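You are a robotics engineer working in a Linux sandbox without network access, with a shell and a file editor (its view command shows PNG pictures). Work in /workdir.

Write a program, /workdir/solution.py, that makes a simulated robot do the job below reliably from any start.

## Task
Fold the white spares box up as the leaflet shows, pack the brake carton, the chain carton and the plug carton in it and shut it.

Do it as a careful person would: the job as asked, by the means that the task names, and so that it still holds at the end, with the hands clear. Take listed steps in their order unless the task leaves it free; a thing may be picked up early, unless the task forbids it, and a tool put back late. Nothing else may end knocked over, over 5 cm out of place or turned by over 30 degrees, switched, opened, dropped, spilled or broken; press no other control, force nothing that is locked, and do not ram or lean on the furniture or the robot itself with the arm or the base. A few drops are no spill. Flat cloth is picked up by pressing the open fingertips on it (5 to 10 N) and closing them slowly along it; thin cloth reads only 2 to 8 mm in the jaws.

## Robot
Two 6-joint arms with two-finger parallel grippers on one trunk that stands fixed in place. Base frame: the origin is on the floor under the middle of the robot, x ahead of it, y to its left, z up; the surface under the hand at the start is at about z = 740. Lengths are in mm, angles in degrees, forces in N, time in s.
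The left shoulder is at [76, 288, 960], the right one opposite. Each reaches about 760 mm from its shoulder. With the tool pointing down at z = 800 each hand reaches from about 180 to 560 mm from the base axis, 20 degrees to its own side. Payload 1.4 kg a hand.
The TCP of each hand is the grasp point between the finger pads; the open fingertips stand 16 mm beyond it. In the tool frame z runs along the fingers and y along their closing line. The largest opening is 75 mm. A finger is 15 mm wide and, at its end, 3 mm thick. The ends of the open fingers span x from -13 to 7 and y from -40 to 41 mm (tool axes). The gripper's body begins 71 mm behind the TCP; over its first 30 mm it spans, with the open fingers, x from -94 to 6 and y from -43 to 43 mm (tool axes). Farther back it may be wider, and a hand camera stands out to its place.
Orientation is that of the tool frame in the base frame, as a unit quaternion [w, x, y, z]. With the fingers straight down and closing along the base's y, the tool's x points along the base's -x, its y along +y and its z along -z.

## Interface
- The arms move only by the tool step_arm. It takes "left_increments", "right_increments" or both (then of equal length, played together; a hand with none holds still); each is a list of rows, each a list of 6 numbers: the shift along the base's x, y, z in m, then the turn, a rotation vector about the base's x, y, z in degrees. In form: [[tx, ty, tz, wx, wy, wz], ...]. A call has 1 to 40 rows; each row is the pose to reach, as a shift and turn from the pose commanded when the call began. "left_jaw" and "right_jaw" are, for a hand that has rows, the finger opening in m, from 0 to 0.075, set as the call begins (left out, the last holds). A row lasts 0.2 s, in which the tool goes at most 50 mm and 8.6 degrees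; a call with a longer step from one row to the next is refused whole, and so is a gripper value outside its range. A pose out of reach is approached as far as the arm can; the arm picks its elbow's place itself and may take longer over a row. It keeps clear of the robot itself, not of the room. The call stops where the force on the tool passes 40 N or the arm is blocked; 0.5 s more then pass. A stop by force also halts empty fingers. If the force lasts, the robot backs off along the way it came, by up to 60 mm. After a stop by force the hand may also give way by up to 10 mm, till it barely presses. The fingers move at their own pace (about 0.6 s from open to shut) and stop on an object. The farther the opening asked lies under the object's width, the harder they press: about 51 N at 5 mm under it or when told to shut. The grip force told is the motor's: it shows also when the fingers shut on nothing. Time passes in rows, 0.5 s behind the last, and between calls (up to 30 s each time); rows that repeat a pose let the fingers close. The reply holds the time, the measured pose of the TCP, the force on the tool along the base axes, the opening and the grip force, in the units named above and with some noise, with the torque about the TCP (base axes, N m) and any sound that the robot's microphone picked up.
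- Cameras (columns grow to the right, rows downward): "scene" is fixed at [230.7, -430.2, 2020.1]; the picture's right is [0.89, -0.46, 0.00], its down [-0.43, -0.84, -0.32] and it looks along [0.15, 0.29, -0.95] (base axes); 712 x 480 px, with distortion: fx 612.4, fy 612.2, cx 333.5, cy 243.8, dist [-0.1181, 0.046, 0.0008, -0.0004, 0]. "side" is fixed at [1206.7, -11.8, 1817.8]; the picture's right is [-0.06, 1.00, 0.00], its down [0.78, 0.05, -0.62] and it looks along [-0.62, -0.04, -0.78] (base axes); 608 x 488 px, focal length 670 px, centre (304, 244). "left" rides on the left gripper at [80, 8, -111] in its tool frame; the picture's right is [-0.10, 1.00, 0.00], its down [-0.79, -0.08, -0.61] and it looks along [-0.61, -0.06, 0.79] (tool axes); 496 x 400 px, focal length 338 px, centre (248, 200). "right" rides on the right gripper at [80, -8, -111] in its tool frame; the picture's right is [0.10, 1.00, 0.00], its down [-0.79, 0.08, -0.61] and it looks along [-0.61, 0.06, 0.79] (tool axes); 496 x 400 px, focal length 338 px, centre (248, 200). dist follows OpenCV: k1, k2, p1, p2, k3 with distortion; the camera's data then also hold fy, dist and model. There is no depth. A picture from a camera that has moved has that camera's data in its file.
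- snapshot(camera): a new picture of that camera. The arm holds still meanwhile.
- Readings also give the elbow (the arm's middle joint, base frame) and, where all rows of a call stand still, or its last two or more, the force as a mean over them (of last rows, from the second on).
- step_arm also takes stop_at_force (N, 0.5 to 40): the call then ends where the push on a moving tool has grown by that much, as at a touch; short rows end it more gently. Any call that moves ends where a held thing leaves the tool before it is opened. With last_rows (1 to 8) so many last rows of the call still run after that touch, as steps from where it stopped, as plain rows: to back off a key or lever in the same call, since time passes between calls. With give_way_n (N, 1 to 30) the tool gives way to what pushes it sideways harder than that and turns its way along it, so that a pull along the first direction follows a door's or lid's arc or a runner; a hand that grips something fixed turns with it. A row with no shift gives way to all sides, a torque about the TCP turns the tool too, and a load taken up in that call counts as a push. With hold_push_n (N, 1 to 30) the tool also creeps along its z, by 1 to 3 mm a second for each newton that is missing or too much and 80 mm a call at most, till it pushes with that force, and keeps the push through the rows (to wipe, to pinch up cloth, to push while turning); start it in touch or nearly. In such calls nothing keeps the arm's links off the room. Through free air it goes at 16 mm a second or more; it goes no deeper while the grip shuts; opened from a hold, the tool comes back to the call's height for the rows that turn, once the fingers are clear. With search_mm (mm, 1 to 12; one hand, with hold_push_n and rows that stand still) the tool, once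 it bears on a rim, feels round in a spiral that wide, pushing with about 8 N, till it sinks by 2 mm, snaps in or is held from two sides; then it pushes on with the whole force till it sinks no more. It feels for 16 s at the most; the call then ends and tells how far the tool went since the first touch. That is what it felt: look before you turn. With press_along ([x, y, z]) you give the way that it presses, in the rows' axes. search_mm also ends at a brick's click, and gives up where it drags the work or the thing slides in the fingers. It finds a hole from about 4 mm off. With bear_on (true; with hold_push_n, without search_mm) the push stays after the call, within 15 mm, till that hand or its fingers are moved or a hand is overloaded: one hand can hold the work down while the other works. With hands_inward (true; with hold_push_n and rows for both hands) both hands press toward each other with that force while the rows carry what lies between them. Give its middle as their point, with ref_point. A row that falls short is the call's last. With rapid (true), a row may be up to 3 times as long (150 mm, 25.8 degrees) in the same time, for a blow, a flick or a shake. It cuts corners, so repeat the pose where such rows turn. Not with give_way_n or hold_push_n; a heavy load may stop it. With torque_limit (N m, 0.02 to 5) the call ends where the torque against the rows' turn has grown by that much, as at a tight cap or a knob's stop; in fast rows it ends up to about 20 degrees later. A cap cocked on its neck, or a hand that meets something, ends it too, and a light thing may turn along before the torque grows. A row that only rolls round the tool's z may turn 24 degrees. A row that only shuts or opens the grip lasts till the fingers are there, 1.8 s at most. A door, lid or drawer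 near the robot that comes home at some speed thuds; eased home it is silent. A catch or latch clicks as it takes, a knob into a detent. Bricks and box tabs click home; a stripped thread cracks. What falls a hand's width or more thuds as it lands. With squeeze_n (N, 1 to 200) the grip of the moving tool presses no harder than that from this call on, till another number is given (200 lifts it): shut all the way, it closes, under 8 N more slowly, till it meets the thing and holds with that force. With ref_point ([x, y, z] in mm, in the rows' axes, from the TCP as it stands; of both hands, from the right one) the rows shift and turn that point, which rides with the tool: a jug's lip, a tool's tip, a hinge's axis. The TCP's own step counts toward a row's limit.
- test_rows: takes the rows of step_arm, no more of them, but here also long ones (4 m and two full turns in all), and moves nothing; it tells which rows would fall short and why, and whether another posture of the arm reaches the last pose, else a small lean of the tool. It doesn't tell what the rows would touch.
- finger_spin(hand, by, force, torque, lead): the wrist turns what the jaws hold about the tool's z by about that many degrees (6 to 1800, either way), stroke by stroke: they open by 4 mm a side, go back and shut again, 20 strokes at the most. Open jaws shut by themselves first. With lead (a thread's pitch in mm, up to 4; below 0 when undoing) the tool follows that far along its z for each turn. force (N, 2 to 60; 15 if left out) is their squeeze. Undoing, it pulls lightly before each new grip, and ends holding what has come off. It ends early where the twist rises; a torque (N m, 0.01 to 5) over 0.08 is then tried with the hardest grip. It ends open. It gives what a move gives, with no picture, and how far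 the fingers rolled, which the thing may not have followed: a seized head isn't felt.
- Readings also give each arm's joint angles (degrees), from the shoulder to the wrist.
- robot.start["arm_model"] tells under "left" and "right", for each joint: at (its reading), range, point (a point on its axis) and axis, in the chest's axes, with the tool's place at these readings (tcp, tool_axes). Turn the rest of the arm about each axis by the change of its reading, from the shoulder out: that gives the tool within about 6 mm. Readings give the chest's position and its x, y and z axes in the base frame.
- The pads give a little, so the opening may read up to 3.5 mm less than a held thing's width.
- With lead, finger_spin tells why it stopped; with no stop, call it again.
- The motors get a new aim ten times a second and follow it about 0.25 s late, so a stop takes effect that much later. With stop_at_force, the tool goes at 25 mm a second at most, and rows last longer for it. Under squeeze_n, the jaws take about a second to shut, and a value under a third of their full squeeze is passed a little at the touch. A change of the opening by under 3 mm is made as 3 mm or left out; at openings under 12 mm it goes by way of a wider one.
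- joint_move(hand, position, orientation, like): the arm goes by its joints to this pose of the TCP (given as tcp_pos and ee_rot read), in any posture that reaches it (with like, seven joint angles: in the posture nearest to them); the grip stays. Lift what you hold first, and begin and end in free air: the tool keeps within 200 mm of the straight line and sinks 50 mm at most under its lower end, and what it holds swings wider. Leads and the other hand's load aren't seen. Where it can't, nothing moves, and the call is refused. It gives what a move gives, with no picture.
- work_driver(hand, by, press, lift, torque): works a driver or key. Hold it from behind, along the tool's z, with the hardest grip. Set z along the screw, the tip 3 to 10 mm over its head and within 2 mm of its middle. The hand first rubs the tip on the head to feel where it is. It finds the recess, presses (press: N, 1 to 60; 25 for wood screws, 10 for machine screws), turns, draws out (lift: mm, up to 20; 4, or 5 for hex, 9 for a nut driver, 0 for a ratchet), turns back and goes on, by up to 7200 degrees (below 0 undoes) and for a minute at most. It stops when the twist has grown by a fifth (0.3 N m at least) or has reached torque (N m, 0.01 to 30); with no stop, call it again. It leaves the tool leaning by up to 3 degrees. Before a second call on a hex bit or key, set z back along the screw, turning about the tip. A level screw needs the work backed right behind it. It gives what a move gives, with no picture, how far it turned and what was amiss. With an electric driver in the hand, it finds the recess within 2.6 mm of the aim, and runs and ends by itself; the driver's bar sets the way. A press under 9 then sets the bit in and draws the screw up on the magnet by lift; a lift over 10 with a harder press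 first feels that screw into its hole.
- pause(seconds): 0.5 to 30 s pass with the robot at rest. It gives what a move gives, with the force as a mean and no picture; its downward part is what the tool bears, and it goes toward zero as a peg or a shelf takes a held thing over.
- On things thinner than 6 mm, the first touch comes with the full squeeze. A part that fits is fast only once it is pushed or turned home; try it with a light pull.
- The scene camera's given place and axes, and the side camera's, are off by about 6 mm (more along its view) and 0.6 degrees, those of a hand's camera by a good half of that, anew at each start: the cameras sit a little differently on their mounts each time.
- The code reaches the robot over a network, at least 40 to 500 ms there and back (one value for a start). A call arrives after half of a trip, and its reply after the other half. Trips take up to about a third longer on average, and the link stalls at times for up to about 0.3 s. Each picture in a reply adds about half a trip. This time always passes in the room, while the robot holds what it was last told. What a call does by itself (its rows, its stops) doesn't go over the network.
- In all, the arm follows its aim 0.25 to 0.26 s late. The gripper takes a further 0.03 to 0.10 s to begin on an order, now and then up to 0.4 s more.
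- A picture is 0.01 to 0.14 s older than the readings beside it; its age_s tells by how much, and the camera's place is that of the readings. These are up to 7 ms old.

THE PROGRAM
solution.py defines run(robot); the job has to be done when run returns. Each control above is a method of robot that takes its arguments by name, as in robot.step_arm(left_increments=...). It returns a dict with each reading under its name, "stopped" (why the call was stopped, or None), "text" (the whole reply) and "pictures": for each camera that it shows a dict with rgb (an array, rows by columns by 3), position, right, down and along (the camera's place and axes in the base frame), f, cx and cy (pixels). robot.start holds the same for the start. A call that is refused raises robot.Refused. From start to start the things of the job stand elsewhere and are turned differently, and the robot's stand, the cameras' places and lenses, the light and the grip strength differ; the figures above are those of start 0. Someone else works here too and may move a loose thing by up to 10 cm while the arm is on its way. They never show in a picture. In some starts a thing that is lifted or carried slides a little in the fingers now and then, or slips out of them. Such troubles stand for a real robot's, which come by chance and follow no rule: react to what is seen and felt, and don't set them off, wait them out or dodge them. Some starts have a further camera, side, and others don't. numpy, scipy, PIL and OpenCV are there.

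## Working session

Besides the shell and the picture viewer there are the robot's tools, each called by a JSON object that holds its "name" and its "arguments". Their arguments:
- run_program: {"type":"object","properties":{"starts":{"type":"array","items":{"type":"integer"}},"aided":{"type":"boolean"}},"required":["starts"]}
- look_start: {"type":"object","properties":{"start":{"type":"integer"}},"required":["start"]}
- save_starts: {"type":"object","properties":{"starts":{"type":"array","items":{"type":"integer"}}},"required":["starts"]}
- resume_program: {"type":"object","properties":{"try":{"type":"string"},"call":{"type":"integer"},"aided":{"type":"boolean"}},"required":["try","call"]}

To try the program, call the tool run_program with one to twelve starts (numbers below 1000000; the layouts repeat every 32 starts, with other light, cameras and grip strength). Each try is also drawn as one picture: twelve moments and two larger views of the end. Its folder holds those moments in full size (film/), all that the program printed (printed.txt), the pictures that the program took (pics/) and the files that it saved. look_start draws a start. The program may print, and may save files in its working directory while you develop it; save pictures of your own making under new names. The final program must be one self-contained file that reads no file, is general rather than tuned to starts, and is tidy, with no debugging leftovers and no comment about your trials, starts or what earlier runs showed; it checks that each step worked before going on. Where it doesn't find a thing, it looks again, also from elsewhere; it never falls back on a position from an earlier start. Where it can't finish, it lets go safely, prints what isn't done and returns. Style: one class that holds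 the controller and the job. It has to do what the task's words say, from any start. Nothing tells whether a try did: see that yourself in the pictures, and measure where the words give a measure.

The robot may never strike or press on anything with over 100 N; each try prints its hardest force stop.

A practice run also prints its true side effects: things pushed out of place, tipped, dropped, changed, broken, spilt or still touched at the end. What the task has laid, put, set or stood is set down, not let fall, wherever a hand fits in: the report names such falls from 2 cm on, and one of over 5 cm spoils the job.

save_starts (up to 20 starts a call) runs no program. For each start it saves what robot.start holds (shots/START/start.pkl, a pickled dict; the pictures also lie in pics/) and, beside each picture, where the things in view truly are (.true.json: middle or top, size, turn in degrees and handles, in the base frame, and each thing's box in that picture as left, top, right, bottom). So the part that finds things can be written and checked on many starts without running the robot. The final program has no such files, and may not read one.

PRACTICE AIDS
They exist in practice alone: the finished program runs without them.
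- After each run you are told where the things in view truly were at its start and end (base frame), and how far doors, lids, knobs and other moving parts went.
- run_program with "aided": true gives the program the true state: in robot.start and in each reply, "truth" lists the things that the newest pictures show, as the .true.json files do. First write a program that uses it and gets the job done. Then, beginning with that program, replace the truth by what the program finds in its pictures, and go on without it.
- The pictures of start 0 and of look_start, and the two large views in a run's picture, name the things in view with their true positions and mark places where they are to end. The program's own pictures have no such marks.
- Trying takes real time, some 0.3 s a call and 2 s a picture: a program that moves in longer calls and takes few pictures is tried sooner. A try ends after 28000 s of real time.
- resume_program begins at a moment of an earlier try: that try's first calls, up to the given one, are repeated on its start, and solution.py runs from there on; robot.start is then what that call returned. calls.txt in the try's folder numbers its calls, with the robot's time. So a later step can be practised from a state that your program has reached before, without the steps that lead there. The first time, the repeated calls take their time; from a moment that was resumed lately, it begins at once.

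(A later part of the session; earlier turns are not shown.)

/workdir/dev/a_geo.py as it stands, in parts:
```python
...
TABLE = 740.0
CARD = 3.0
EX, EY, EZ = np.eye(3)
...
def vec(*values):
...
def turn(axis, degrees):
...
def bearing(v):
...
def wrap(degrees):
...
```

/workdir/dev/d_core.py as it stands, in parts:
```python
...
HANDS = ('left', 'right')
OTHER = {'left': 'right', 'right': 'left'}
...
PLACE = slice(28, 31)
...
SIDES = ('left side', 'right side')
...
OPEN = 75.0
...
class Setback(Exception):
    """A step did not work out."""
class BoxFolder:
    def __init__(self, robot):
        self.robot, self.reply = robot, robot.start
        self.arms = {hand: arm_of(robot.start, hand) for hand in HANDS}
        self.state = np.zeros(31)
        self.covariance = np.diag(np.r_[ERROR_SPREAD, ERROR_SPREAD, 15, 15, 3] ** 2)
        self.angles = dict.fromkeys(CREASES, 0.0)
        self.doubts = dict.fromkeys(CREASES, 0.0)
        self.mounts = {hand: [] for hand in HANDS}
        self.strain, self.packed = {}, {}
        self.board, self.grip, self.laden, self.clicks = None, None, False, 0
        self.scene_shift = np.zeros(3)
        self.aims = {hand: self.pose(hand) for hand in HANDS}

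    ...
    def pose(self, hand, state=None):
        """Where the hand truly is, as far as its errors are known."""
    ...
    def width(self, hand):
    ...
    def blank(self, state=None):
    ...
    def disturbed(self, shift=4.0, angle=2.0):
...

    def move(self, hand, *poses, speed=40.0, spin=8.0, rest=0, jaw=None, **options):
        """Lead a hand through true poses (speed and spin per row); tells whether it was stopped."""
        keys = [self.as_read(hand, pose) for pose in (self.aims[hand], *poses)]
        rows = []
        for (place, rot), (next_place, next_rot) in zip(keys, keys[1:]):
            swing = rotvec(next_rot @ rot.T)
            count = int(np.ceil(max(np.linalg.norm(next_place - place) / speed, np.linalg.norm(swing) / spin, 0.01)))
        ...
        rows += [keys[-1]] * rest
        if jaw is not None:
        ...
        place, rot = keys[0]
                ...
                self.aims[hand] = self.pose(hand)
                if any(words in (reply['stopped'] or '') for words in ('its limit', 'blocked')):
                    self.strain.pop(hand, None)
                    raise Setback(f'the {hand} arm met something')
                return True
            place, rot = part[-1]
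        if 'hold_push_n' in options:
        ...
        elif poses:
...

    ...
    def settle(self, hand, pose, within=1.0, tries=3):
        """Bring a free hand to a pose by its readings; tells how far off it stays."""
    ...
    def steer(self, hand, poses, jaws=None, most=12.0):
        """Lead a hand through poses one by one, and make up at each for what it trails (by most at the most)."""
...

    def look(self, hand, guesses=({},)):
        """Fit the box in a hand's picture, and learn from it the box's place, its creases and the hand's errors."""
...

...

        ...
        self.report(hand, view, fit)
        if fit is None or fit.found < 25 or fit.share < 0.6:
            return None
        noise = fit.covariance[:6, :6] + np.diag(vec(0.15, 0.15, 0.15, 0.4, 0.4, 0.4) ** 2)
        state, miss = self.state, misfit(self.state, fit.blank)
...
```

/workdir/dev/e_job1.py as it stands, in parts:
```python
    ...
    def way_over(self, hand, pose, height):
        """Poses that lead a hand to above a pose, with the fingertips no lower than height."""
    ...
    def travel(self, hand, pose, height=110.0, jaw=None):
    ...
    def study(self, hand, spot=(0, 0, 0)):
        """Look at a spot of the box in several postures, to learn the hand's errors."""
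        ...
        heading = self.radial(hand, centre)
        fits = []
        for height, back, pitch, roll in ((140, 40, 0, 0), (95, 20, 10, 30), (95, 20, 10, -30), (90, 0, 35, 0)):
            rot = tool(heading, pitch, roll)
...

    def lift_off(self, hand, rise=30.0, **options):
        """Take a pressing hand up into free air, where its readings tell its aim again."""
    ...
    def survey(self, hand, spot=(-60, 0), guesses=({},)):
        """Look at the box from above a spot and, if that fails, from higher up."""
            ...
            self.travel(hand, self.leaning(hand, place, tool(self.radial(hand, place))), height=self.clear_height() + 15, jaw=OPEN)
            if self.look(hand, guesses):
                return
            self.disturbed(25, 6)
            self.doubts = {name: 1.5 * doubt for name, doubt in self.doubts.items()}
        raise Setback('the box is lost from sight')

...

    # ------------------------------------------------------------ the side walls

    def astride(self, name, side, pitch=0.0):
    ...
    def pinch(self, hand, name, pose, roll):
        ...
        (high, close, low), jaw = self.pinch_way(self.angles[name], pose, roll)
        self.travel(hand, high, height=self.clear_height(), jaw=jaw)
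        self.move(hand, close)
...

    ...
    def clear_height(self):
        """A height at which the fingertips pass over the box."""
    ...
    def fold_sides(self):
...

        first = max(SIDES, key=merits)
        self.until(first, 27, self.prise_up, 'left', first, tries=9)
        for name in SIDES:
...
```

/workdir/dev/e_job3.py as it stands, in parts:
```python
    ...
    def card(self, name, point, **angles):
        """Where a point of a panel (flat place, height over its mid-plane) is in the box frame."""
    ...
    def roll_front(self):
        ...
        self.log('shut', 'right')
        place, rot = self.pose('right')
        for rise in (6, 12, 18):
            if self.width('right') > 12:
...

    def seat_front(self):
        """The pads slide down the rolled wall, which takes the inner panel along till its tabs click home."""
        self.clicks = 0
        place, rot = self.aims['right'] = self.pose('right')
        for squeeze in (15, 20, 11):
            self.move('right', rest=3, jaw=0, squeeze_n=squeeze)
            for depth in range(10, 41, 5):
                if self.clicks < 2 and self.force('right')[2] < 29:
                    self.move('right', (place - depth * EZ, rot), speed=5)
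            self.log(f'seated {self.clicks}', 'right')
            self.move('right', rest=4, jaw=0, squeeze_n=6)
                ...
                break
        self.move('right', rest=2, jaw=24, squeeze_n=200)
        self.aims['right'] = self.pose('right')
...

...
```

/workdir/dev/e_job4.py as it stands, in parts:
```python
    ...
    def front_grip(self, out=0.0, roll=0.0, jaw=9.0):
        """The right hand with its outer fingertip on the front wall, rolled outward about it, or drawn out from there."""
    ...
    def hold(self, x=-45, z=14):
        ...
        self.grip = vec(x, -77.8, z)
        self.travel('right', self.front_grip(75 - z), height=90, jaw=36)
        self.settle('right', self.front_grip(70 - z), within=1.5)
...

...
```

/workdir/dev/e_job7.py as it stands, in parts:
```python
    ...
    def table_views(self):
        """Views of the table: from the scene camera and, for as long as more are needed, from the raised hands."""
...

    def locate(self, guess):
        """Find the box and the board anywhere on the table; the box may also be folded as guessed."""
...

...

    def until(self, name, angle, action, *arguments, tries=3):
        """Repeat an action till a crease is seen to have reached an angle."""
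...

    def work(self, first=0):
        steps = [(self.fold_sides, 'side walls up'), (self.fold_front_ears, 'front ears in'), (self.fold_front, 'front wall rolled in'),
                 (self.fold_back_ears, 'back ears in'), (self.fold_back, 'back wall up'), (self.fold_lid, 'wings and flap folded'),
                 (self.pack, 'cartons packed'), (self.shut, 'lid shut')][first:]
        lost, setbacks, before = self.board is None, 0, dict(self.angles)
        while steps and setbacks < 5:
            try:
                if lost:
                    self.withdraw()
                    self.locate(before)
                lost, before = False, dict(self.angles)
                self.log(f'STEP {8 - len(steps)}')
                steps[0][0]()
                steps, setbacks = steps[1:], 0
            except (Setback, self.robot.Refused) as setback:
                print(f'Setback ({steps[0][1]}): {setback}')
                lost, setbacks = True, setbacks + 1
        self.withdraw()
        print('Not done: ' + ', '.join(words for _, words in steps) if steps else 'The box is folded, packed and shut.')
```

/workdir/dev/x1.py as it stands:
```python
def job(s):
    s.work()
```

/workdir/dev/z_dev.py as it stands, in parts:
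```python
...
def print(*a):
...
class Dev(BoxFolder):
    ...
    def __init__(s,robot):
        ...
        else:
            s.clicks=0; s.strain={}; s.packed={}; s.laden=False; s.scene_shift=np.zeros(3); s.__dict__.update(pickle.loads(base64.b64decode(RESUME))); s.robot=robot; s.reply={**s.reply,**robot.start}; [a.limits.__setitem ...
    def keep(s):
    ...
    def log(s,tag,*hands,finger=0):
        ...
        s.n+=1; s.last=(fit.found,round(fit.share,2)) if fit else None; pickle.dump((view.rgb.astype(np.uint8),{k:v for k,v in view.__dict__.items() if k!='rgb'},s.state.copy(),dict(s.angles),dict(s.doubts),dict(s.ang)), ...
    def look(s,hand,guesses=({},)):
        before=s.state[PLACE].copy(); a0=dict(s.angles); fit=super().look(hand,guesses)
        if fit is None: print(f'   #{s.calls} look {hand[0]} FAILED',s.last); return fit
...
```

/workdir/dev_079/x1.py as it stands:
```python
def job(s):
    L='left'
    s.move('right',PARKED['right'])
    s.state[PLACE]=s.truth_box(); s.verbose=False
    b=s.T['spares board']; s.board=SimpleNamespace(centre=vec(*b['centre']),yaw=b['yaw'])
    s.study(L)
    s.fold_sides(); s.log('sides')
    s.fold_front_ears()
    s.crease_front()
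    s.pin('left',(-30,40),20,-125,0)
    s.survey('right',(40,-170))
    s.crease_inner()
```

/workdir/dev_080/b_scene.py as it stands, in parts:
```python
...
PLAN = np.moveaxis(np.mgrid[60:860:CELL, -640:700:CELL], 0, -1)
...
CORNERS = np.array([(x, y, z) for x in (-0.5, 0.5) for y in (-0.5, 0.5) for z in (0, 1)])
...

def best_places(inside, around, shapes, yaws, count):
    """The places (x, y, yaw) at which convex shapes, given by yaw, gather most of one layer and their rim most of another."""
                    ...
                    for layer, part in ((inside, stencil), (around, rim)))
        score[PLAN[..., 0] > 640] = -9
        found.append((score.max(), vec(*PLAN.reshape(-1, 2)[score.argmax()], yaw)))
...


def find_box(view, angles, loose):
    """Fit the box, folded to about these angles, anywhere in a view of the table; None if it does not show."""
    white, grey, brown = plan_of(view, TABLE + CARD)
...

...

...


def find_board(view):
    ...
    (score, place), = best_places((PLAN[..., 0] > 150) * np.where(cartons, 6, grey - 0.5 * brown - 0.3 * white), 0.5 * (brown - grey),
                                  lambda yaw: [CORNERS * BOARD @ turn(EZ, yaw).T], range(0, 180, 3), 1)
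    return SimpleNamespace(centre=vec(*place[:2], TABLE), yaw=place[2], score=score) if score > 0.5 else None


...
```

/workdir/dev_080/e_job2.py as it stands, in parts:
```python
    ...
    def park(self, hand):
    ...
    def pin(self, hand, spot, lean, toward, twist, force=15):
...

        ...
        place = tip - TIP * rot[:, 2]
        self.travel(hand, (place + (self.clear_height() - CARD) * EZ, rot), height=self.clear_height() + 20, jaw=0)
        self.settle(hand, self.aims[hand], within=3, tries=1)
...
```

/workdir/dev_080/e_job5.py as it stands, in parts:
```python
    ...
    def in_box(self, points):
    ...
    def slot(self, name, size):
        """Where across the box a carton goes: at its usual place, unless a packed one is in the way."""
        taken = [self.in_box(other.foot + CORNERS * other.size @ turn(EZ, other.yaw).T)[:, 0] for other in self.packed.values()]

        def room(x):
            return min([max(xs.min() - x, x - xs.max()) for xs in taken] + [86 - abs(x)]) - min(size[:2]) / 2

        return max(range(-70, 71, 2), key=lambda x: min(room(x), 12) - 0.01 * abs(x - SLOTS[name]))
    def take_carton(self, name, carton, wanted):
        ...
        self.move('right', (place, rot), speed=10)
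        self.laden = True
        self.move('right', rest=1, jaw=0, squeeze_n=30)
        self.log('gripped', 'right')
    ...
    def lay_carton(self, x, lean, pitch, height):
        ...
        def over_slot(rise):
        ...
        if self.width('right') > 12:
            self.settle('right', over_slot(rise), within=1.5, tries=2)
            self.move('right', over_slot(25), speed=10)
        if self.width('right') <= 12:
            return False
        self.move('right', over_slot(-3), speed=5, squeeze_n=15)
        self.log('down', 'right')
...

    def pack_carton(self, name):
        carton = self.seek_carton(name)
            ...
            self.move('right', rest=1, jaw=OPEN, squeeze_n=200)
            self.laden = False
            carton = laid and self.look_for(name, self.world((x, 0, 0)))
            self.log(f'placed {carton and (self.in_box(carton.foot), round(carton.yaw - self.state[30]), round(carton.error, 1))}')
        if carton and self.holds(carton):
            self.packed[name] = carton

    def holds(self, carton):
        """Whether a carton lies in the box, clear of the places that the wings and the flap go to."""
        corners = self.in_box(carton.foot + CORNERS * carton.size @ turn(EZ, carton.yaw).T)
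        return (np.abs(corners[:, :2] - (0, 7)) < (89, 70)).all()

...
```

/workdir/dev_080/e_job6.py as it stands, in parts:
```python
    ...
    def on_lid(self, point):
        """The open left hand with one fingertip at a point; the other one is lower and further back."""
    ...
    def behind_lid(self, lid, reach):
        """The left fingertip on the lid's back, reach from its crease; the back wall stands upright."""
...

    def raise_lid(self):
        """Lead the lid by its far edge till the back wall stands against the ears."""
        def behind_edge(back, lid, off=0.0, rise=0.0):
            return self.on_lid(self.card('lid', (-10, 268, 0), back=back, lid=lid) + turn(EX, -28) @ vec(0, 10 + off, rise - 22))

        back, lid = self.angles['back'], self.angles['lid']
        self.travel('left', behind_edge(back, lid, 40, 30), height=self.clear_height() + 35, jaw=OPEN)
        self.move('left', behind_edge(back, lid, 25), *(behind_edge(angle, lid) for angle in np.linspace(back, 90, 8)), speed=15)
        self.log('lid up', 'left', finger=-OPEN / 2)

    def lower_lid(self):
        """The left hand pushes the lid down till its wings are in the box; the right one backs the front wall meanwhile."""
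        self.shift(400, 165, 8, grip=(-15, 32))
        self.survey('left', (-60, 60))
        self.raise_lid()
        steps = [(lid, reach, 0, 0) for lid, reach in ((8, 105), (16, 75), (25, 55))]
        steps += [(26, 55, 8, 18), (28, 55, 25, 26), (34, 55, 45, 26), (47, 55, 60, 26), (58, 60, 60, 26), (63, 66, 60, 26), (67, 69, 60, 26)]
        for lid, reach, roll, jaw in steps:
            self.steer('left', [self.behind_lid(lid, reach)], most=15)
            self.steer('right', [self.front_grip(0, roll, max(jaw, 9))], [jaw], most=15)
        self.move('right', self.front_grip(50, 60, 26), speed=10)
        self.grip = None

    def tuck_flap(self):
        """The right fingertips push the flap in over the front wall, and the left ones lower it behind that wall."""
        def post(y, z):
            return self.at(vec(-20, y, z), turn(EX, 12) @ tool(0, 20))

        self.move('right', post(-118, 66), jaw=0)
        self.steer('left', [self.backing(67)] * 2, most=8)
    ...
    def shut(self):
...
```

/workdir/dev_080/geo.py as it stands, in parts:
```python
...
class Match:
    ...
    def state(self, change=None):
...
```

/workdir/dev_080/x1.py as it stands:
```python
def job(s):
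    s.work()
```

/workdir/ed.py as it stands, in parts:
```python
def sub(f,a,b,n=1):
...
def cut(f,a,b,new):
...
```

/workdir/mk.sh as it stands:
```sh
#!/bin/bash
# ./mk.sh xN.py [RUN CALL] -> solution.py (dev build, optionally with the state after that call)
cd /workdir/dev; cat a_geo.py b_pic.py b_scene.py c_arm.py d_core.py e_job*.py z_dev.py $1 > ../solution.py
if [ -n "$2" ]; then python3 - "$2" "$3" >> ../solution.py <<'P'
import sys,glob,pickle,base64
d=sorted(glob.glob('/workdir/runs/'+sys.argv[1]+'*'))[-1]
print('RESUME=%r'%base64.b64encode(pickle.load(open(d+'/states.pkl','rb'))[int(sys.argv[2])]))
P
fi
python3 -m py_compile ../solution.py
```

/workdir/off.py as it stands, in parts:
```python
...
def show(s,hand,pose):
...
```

```bash
cd /workdir && grep -h -B2 -A1 "stopped in row 1 (left hand): the force on the tool passed" runs/08*/log.txt | cut -c1-200 | head -16; grep -h "stopped in row" runs/08*/log.txt | grep -v "touch\|its limit" | sed -E 's/.*stopped in row [0-9]+//' | cut -c1-110 | sort | uniq -c | sort -rn | head
```

```text
   #57 look l 63/1.00 moved[-0.6 -0.4 -0.1] 
   #62 stopped in row 4 (left hand): touch
   #65 stopped in row 1 (left hand): the force on the tool passed its limit at 40 N (the readings are from after the stop); the
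Setback (side walls up): the left arm met something
--
[208 #112] squeeze: l tip[122.6   1.1  -1.5] F[ 2  5 24] w41 rs=19 box(509, -4, 94, 4)
[215 #114] roll 36: l tip[112.4  -1.9  19.4] F[-5  3 24] w41 rs=63 box(510, -4, 94, 4)
   #115 stopped in row 1 (left hand): the force on the tool passed its limit at 40 N (the readings are from after the stop); the
Setback (side walls up): the left arm met something
--
   #380 heard: click, click
[443 #380] seated 2: r tip[ 28.1 -74.3  10.9] F[ 3  3 20] w9 wt=80 iw=100 box(380, 200, -39, 0)
   #383 stopped in row 1 (left hand): the force on the tool passed its limit at 40 N (the readings are from after the stop); the
Traceback Traceback (most recent call last):
     19  (right hand): the held thing left the tool; the commanded pose is now the measured one
```

```bash
cd /workdir && cp -r dev dev_085 && cat > /tmp/e1.py <<'P'
import sys; sys.path.insert(0,'/workdir')
from ed import *
cut('e_job3.py', "        place, rot = self.pose('right')\n        for rise in (6, 12, 18):", "    def seat_front", '''        place, rot = self.aims['right'] = self.pose('right')
        for rise in range(4, 21, 4):
            if self.width('right') > 12:
                self.move('right', (place + rise * EZ, rot), speed=3, rest=2, jaw=0)
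                self.log('lifted', 'right')

''')
sub('e_job3.py', '''        for squeeze in (15, 20, 11):
            self.move('right', rest=3''', '''        for squeeze in (15, 20, 11) if self.width('right') <= 12 else ():
            self.move('right', rest=3''')
sub('e_job3.py', '''        self.move('right', rest=2, jaw=24, squeeze_n=200)''', '''        self.move('right', rest=2, jaw=24 if self.width('right') <= 12 else 60, squeeze_n=200)''')
sub('d_core.py', "    def move(self, hand, *poses, speed=40.0, spin=8.0, rest=0, jaw=None, **options):", "    def move(self, hand, *poses, speed=40.0, spin=8.0, rest=0, jaw=None, again=True, **options):")
sub('d_core.py', '''                if any(words in (reply['stopped'] or '') for words in ('its limit', 'blocked')):
                    self.strain.pop(hand, None)
                    raise Setback(f'the {hand} arm met something')
                return True
''', '''                if not any(words in (reply['stopped'] or '') for words in ('its limit', 'blocked')):
                    return True
                pressed = OTHER[hand] if f'({OTHER[hand]} hand)' in reply['text'] else hand
                self.aims[pressed] = self.pose(pressed)
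                self.strain.pop(pressed, None)
                if again and first == 0 and 'stopped in row 1 ' in reply['text']:
                    return self.move(hand, *poses, speed=speed, spin=spin, rest=rest, again=False, **options)
                raise Setback(f'the {pressed} arm met something')
''')
# look without learning
sub('d_core.py', "    def look(self, hand, guesses=({},)):", "    def look(self, hand, guesses=({},), learn=True):")
sub('d_core.py', '''        if fit is None or fit.found < 25 or fit.share < 0.6:
            return None
''', '''        if fit is None or fit.found < 25 or fit.found * (2.5 - 1.5 / fit.share) < 15:
            return None
        if not learn:
            return fit
''')
sub('z_dev.py', '''    def look(s,hand,guesses=({},)):
        before=s.state[PLACE].copy(); a0=dict(s.angles); fit=super().look(hand,guesses)''','''    def look(s,hand,guesses=({},),learn=True):
        before=s.state[PLACE].copy(); a0=dict(s.angles); fit=super().look(hand,guesses,learn)
        if fit and not learn: print(f'   #{s.calls} glance {hand[0]} {fit.found}/{fit.share:.2f} off{fit.blank.origin-s.blank().origin}'); return fit''')
sub('e_job1.py', '''    # ------------------------------------------------------------ the side walls
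''', '''    def stays(self, hand):
        """Whether a hand's camera shows the box at about its known place."""
        fit = self.look(hand, learn=False)
        return fit is not None and np.linalg.norm(fit.blank.origin - self.blank().origin) < 20

    def approach(self, hand, pose, height, jaw):
        """Travel to a pose close to the box, and make sure that nobody has moved the box meanwhile."""
        self.travel(hand, pose, height, jaw)
        if not self.stays(hand):
            before = self.state[PLACE].copy()
            self.survey(hand)
            if np.abs((self.state[PLACE] - before) / (12, 12, 5)).max() > 1:
                raise Setback('the box has been moved')
            self.travel(hand, pose, height, jaw)

    # ------------------------------------------------------------ the side walls
''')
sub('e_job1.py', "        self.travel(hand, high, height=self.clear_height(), jaw=jaw)", "        self.approach(hand, high, self.clear_height(), jaw)")
sub('e_job2.py', "        self.travel(hand, (place + (self.clear_height() - CARD) * EZ, rot), height=self.clear_height() + 20, jaw=0)", "        self.approach(hand, (place + (self.clear_height() - CARD) * EZ, rot), self.clear_height() + 20, 0)")
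sub('e_job4.py', "        self.travel('right', self.front_grip(75 - z), height=90, jaw=36)", "        self.approach('right', self.front_grip(75 - z), 90, 36)")
sub('e_job1.py', '''        first = max(SIDES, key=merits)
''', '''        if min(self.angles[name] for name in SIDES) >= 83:
            return
        first = max(SIDES, key=merits)
''')
# packing
sub('e_job5.py', '''        taken = [self.in_box(other.foot + CORNERS * other.size @ turn(EZ, other.yaw).T)[:, 0] for other in self.packed.values()]

        def room(x):
            return min([max(xs.min() - x, x - xs.max()) for xs in taken] + [86 - abs(x)]) - min(size[:2]) / 2
''', '''        def room(x):
            return min([max(xs.min() - x, x - xs.max()) for xs in self.packed.values()] + [86 - abs(x)]) - min(size[:2]) / 2
''')
sub('e_job5.py', '''            self.packed[name] = carton

''', '''            self.packed[name] = self.corners(carton)[:, 0]

    def corners(self, carton):
        """A carton's corners in the box frame."""
        return self.in_box(carton.foot + CORNERS * carton.size @ turn(EZ, carton.yaw).T)

''')
sub('e_job5.py', '''        corners = self.in_box(carton.foot + CORNERS * carton.size @ turn(EZ, carton.yaw).T)
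        return (np.abs(corners[:, :2] - (0, 7)) < (89, 70)).all()''', '''        return (np.abs(self.corners(carton)[:, :2] - (0, 7)) < (89, 70)).all()''')
sub('e_job5.py', "        self.laden = True\n", "        self.pickup = place, rot\n")
sub('e_job5.py', "            self.laden = False\n", "            self.pickup = None\n")
sub('d_core.py', "self.board, self.grip, self.laden, self.clicks = None, None, False, 0", "self.board, self.grip, self.pickup, self.clicks = None, None, None, 0")
sub('z_dev.py', "s.laden=False;", "s.pickup=None;")
sub('e_job5.py', '''            self.settle('right', over_slot(rise), within=1.5, tries=2)
            self.move('right', over_slot(25), speed=10)
''', '''            self.settle('right', over_slot(rise), within=1.5, tries=2)
            if not self.stays('right'):
                raise Setback('the box has been moved')
            self.move('right', over_slot(25), speed=10)
''')
sub('e_job5.py', '''    def pack_carton(self, name):''', '''    def put_back(self):
        """Set the carton in the hand down where it was taken from."""
        place, rot = self.pickup
        above = place + 30 * EZ, rot
        self.move('right', *self.way_over('right', above, 75), above, speed=25)
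        self.settle('right', above, within=2, tries=1)
        self.move('right', (place - 2 * EZ, rot), speed=5, squeeze_n=15)

    def pack_carton(self, name):''')
cut('e_job7.py', "    def locate(self, guess):", "    def until(", '''    def take_place(self, fit):
        """Begin anew from the box's place in a view of the table."""
        self.state[PLACE] = *fit.blank.origin[:2], wrap(bearing(fit.blank.rot[:, 0]) + 40) - 40
        self.covariance[PLACE] = self.covariance[:, PLACE] = 0
        self.disturbed(15, 3)
        self.log(f'located {self.state[PLACE]} {fit.found}/{fit.share:.2f}')

    def locate(self):
        """Find the flat box and the board anywhere on the table."""
        fit = next(filter(None, (find_box(view, self.angles, {}) for view in self.table_views())), None)
        board = next(filter(None, map(find_board, self.table_views())), None)
        if fit is None or board is None:
            raise Setback(f'the {"box" if board else "board"} is not to be seen')
        self.take_place(fit)
        self.study('left')
        shift = self.blank().origin[:2] - fit.blank.origin[:2]
        if np.linalg.norm(shift) < 35:
            self.scene_shift[:2] += shift
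            board.centre[:2] += shift
        self.board = board
        self.log(f'board {board.centre} {board.yaw}')

    def relocate(self, guess):
        """Find the box again, first near its last known place; it is folded as last known, or as guessed."""
        last, angles = self.state[PLACE].copy(), dict(self.angles)
        doubts = {name: float(np.clip(2 * doubt, 6, 15)) if doubt else 0.0 for name, doubt in self.doubts.items()}
        loose = {name: doubt for name, doubt in doubts.items() if doubt}
        for view, near in ((view, near) for view in self.table_views() for near in (last, None)):
            fits = filter(None, (find_box(view, folds, loose, near) for folds in (angles, guess)))
            fit = max(fits, key=lambda fit: fit.score, default=None)
            if fit:
                self.take_place(fit)
                self.angles, self.doubts = dict(angles), dict(doubts)
                with suppress(Setback):
                    fit = self.survey('left', (-40, -20), ({}, guess, fit.blank.angles))
                    if fit.found >= 70 and fit.share >= 0.68:
                        return
                self.park('left')
        self.state[PLACE], self.angles, self.doubts = last, angles, doubts
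        raise Setback('the box is not to be seen')

    def withdraw(self):
        """Set down what is carried, let go of the box and take both hands away."""
        for hand in sorted(HANDS, key=lambda hand: self.width(hand) > 1, reverse=True):
            if hand not in self.strain:
                self.aims[hand] = self.pose(hand)
            laden = hand == 'right' and self.pickup is not None and self.width(hand) > 12
            with suppress(Setback):
                if laden:
                    self.put_back()
            with suppress(Setback):
                self.move(hand, rest=2, jaw=self.width(hand) + (15 if laden else 45) * (self.width(hand) > 1), squeeze_n=200)
                self.lift_off(hand, max(10.0, TABLE + 90 - self.aims[hand][0][2]))
        self.grip = self.pickup = None
        for hand in HANDS:
            with suppress(Setback):
                self.park(hand)

''')
sub('e_job1.py', '''            if self.look(hand, guesses):
                return
            self.disturbed(25, 6)
            self.doubts = {name: 1.5 * doubt for name, doubt in self.doubts.items()}''', '''            fit = self.look(hand, guesses)
            if fit:
                return fit
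            self.disturbed(25, 6)
            self.doubts = {name: min(1.5 * doubt, 20) for name, doubt in self.doubts.items()}''')
cut('e_job7.py', "    def work(self, first=0):", None, '''    def work(self, first=0):
        steps = [(self.fold_sides, 'side walls up'), (self.fold_front_ears, 'front ears in'), (self.fold_front, 'front wall rolled in'),
                 (self.fold_back_ears, 'back ears in'), (self.fold_back, 'back wall up'), (self.fold_lid, 'wings and flap folded'),
                 (self.pack, 'cartons packed'), (self.shut, 'lid shut')]
        done, furthest, setbacks, before = first, first, 0, dict(self.angles)
        while done < len(steps) and setbacks < 6:
            try:
                if self.board is None:
                    self.locate()
                elif setbacks:
                    self.relocate(before)
                    done = min(done, 5) if self.packed else 0
                while done < len(steps):
                    before = dict(self.angles)
                    self.log(f'STEP {done}')
                    steps[done][0]()
                    done += 1
                    if done > furthest:
                        furthest, setbacks = done, 0
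            except (Setback, self.robot.Refused) as setback:
                print(f'Setback ({steps[done][1]}): {setback}')
                setbacks += 1
            self.withdraw()
        print('Not done: ' + ', '.join(words for _, words in steps[done:]) if done < len(steps) else 'The box is folded, packed and shut.')
''')
sub('b_scene.py', 'def best_places(inside, around, shapes, yaws, count):', 'def best_places(inside, around, shapes, yaws, count, region=PLAN[..., 0] < 640):')
sub('b_scene.py', "        score[PLAN[..., 0] > 640] = -9", "        score[~region] = -9")
sub('b_scene.py', '''def find_box(view, angles, loose):
    """Fit the box, folded to about these angles, anywhere in a view of the table; None if it does not show."""''', '''def find_box(view, angles, loose, near=None):
    """Fit the box, folded to about these angles, in a view of the table, anywhere or near a place; None if it does not show."""''')
sub('b_scene.py', '''    fits = []
    for _, (x, y, yaw) in best_places(white + 0.3 * grey - brown, 0.5 * (brown - white), shadows, range(-220, 140, 4), 4):''', '''    yaws, region, fits = np.arange(-220, 140, 4), PLAN[..., 0] < 640, []
    if near is not None:
        yaws, region = near[2] + np.arange(-48, 49, 4), np.linalg.norm(PLAN - near[:2], axis=2) < 170
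    for _, (x, y, yaw) in best_places(white + 0.3 * grey - brown, 0.5 * (brown - white), shadows, yaws, 4, region):''')
sub('b_scene.py', 'def best_places(inside, around, shapes, yaws, count, region=PLAN[..., 0] < 640):', 'def best_places(inside, around, shapes, yaws, count, region):')
sub('b_scene.py', "range(0, 180, 3), 1)", "range(0, 180, 3), 1, PLAN[..., 0] < 640)")
# closing retry
cut('e_job6.py', '    def raise_lid(self):', '    def tuck_flap', '''    def raise_lid(self):
        """Lead the lid till the back wall stands against the ears: by its far edge or, if its crease is broken, close to that."""
        back, lid = self.angles['back'], self.angles['lid']

        def behind(angle, off=0.0, rise=0.0):
            point = self.card('lid', (-10, 268 if lid < 20 else 204, 0), back=angle, lid=lid)
            return self.on_lid(point + turn(EX, -28) @ vec(0, 10 + off, rise - 22))

        self.travel('left', behind(back, 40, 30), height=self.clear_height() + 35, jaw=OPEN)
        self.move('left', behind(back, 25), *map(behind, np.linspace(back, 90, 8)), speed=15)
        self.log('lid up', 'left', finger=-OPEN / 2)

    def lower_lid(self):
        """The left hand pushes the lid down till its wings are in the box; the right one backs the front wall meanwhile."""
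        self.shift(400, 165, 8, grip=(-15, 32))
        self.survey('left', (-60, 60))
        steps = [(lid, reach, 0, 0) for lid, reach in ((8, 105), (16, 75), (25, 55))]
        steps += [(26, 55, 8, 18), (28, 55, 25, 26), (34, 55, 45, 26), (47, 55, 60, 26), (58, 60, 60, 26), (63, 66, 60, 26), (67, 69, 60, 26)]
        passed = sum(lid < self.angles['lid'] + 8 for lid, *_ in steps) if self.angles['lid'] >= 20 else 0
        for _, _, roll, jaw in steps[:passed]:
            self.steer('right', [self.front_grip(0, roll, max(jaw, 9))], [jaw], most=15)
        self.raise_lid()
        for lid, reach, roll, jaw in steps[max(passed - 1, 0):]:
            self.steer('left', [self.behind_lid(lid, reach)], most=15)
            self.steer('right', [self.front_grip(0, roll, max(jaw, 9))], [jaw], most=15)
        self.move('right', self.front_grip(50, 60, 26), speed=10)
        self.grip = None

''')
P
python3 /tmp/e1.py; grep -n "STEP" runs/084_start28/log.txt runs/084_start18/log.txt runs/084_start27/log.txt | cut -c1-90; grep -n "over slot" runs/084_start27/log.txt | cut -c1-150
```

```text
runs/084_start28/log.txt:6:[25 #16] STEP 0: 
runs/084_start28/log.txt:54:[297 #191] STEP 1: 
runs/084_start28/log.txt:83:[454 #292] STEP 2:  box(414, 236, -37, 0)
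runs/084_start28/log.txt:119:[574 #364] STEP 3: 
runs/084_start28/log.txt:138:[688 #426] STEP 4: 
runs/084_start28/log.txt:145:[737 #449] STEP 5: lid=-0
runs/084_start28/log.txt:186:[994 #596] STEP 6: 
runs/084_start28/log.txt:204:[1118 #668] STEP 7: 
runs/084_start18/log.txt:6:[24 #16] STEP 0: 
runs/084_start18/log.txt:18:[88 #75] STEP 0: 
runs/084_start18/log.txt:56:[303 #222] STEP 1: 
runs/084_start18/log.txt:85:[455 #323] STEP 2:  box(413, 247, -38, 0)
runs/084_start18/log.txt:163:[794 #535] STEP 2: 
runs/084_start18/log.txt:208:[976 #649] STEP 3:  box(371, 187, -41, 0)
runs/084_start18/log.txt:217:[1027 #690] STEP 3: 
runs/084_start18/log.txt:222:[1057 #707] STEP 3: 
runs/084_start18/log.txt:227:[1088 #723] STEP 3: 
runs/084_start18/log.txt:232:[1119 #740] STEP 3: 
runs/084_start27/log.txt:6:[20 #16] STEP 0: 
runs/084_start27/log.txt:48:[227 #186] STEP 1: 
runs/084_start27/log.txt:77:[366 #283] STEP 2: 
runs/084_start27/log.txt:158:[647 #479] STEP 3: 
runs/084_start27/log.txt:181:[770 #566] STEP 4: 
runs/084_start27/log.txt:188:[814 #586] STEP 5: bw=36 lid=-1 box(421, 173, -15, 0)
runs/084_start27/log.txt:229:[1044 #729] STEP 6: bw=31 box(441, 191, 35, 0)
runs/084_start27/log.txt:245:[1135 #787] STEP 6: 
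runs/084_start27/log.txt:254:[1202 #822] STEP 6: 
runs/084_start27/log.txt:268:[1334 #886] STEP 6: 
runs/084_start27/log.txt:291:[1472 #990] STEP 6: 
234:[1079 #750] over slot -48 lean 20: r tip[-48.7   5.4  71.8] F[ -2 -10  -2] w45 
239:[1113 #773] over slot 12 lean 25: r tip[15.5  2.  76.3] F[-2 -7 -1] w39  box(295, 242, -20, 0)
```

```bash
cd /workdir && ./mk.sh x1.py && cat > st.py <<'P'
import sys,glob,re
# st.py RUNPREFIX : one-line summaries
for d in sorted(glob.glob(f'/workdir/runs/{sys.argv[1]}*')):
    try: L=open(d+'/log.txt').read().split('\n')
    except FileNotFoundError: print(d,'no log'); continue
    out=[]
    for l in L:
        m=re.match(r'\[(\d+) #(\d+)\] STEP (\d)',l)
        if m: out.append(f'{m.group(3)}@{m.group(2)}')
        elif l.startswith(('Setback','Traceback')): out.append('!'+l.split('): ')[-1][:34]+'!')
        elif l.startswith('Not done'): out.append('NOT DONE')
    print(d.split('/')[-1],' '.join(out),'| looks failed',sum('FAILED' in l for l in L),'t',[l for l in L if l.startswith('[')][-1].split()[0][1:])
P
```

```text
(no output)
```

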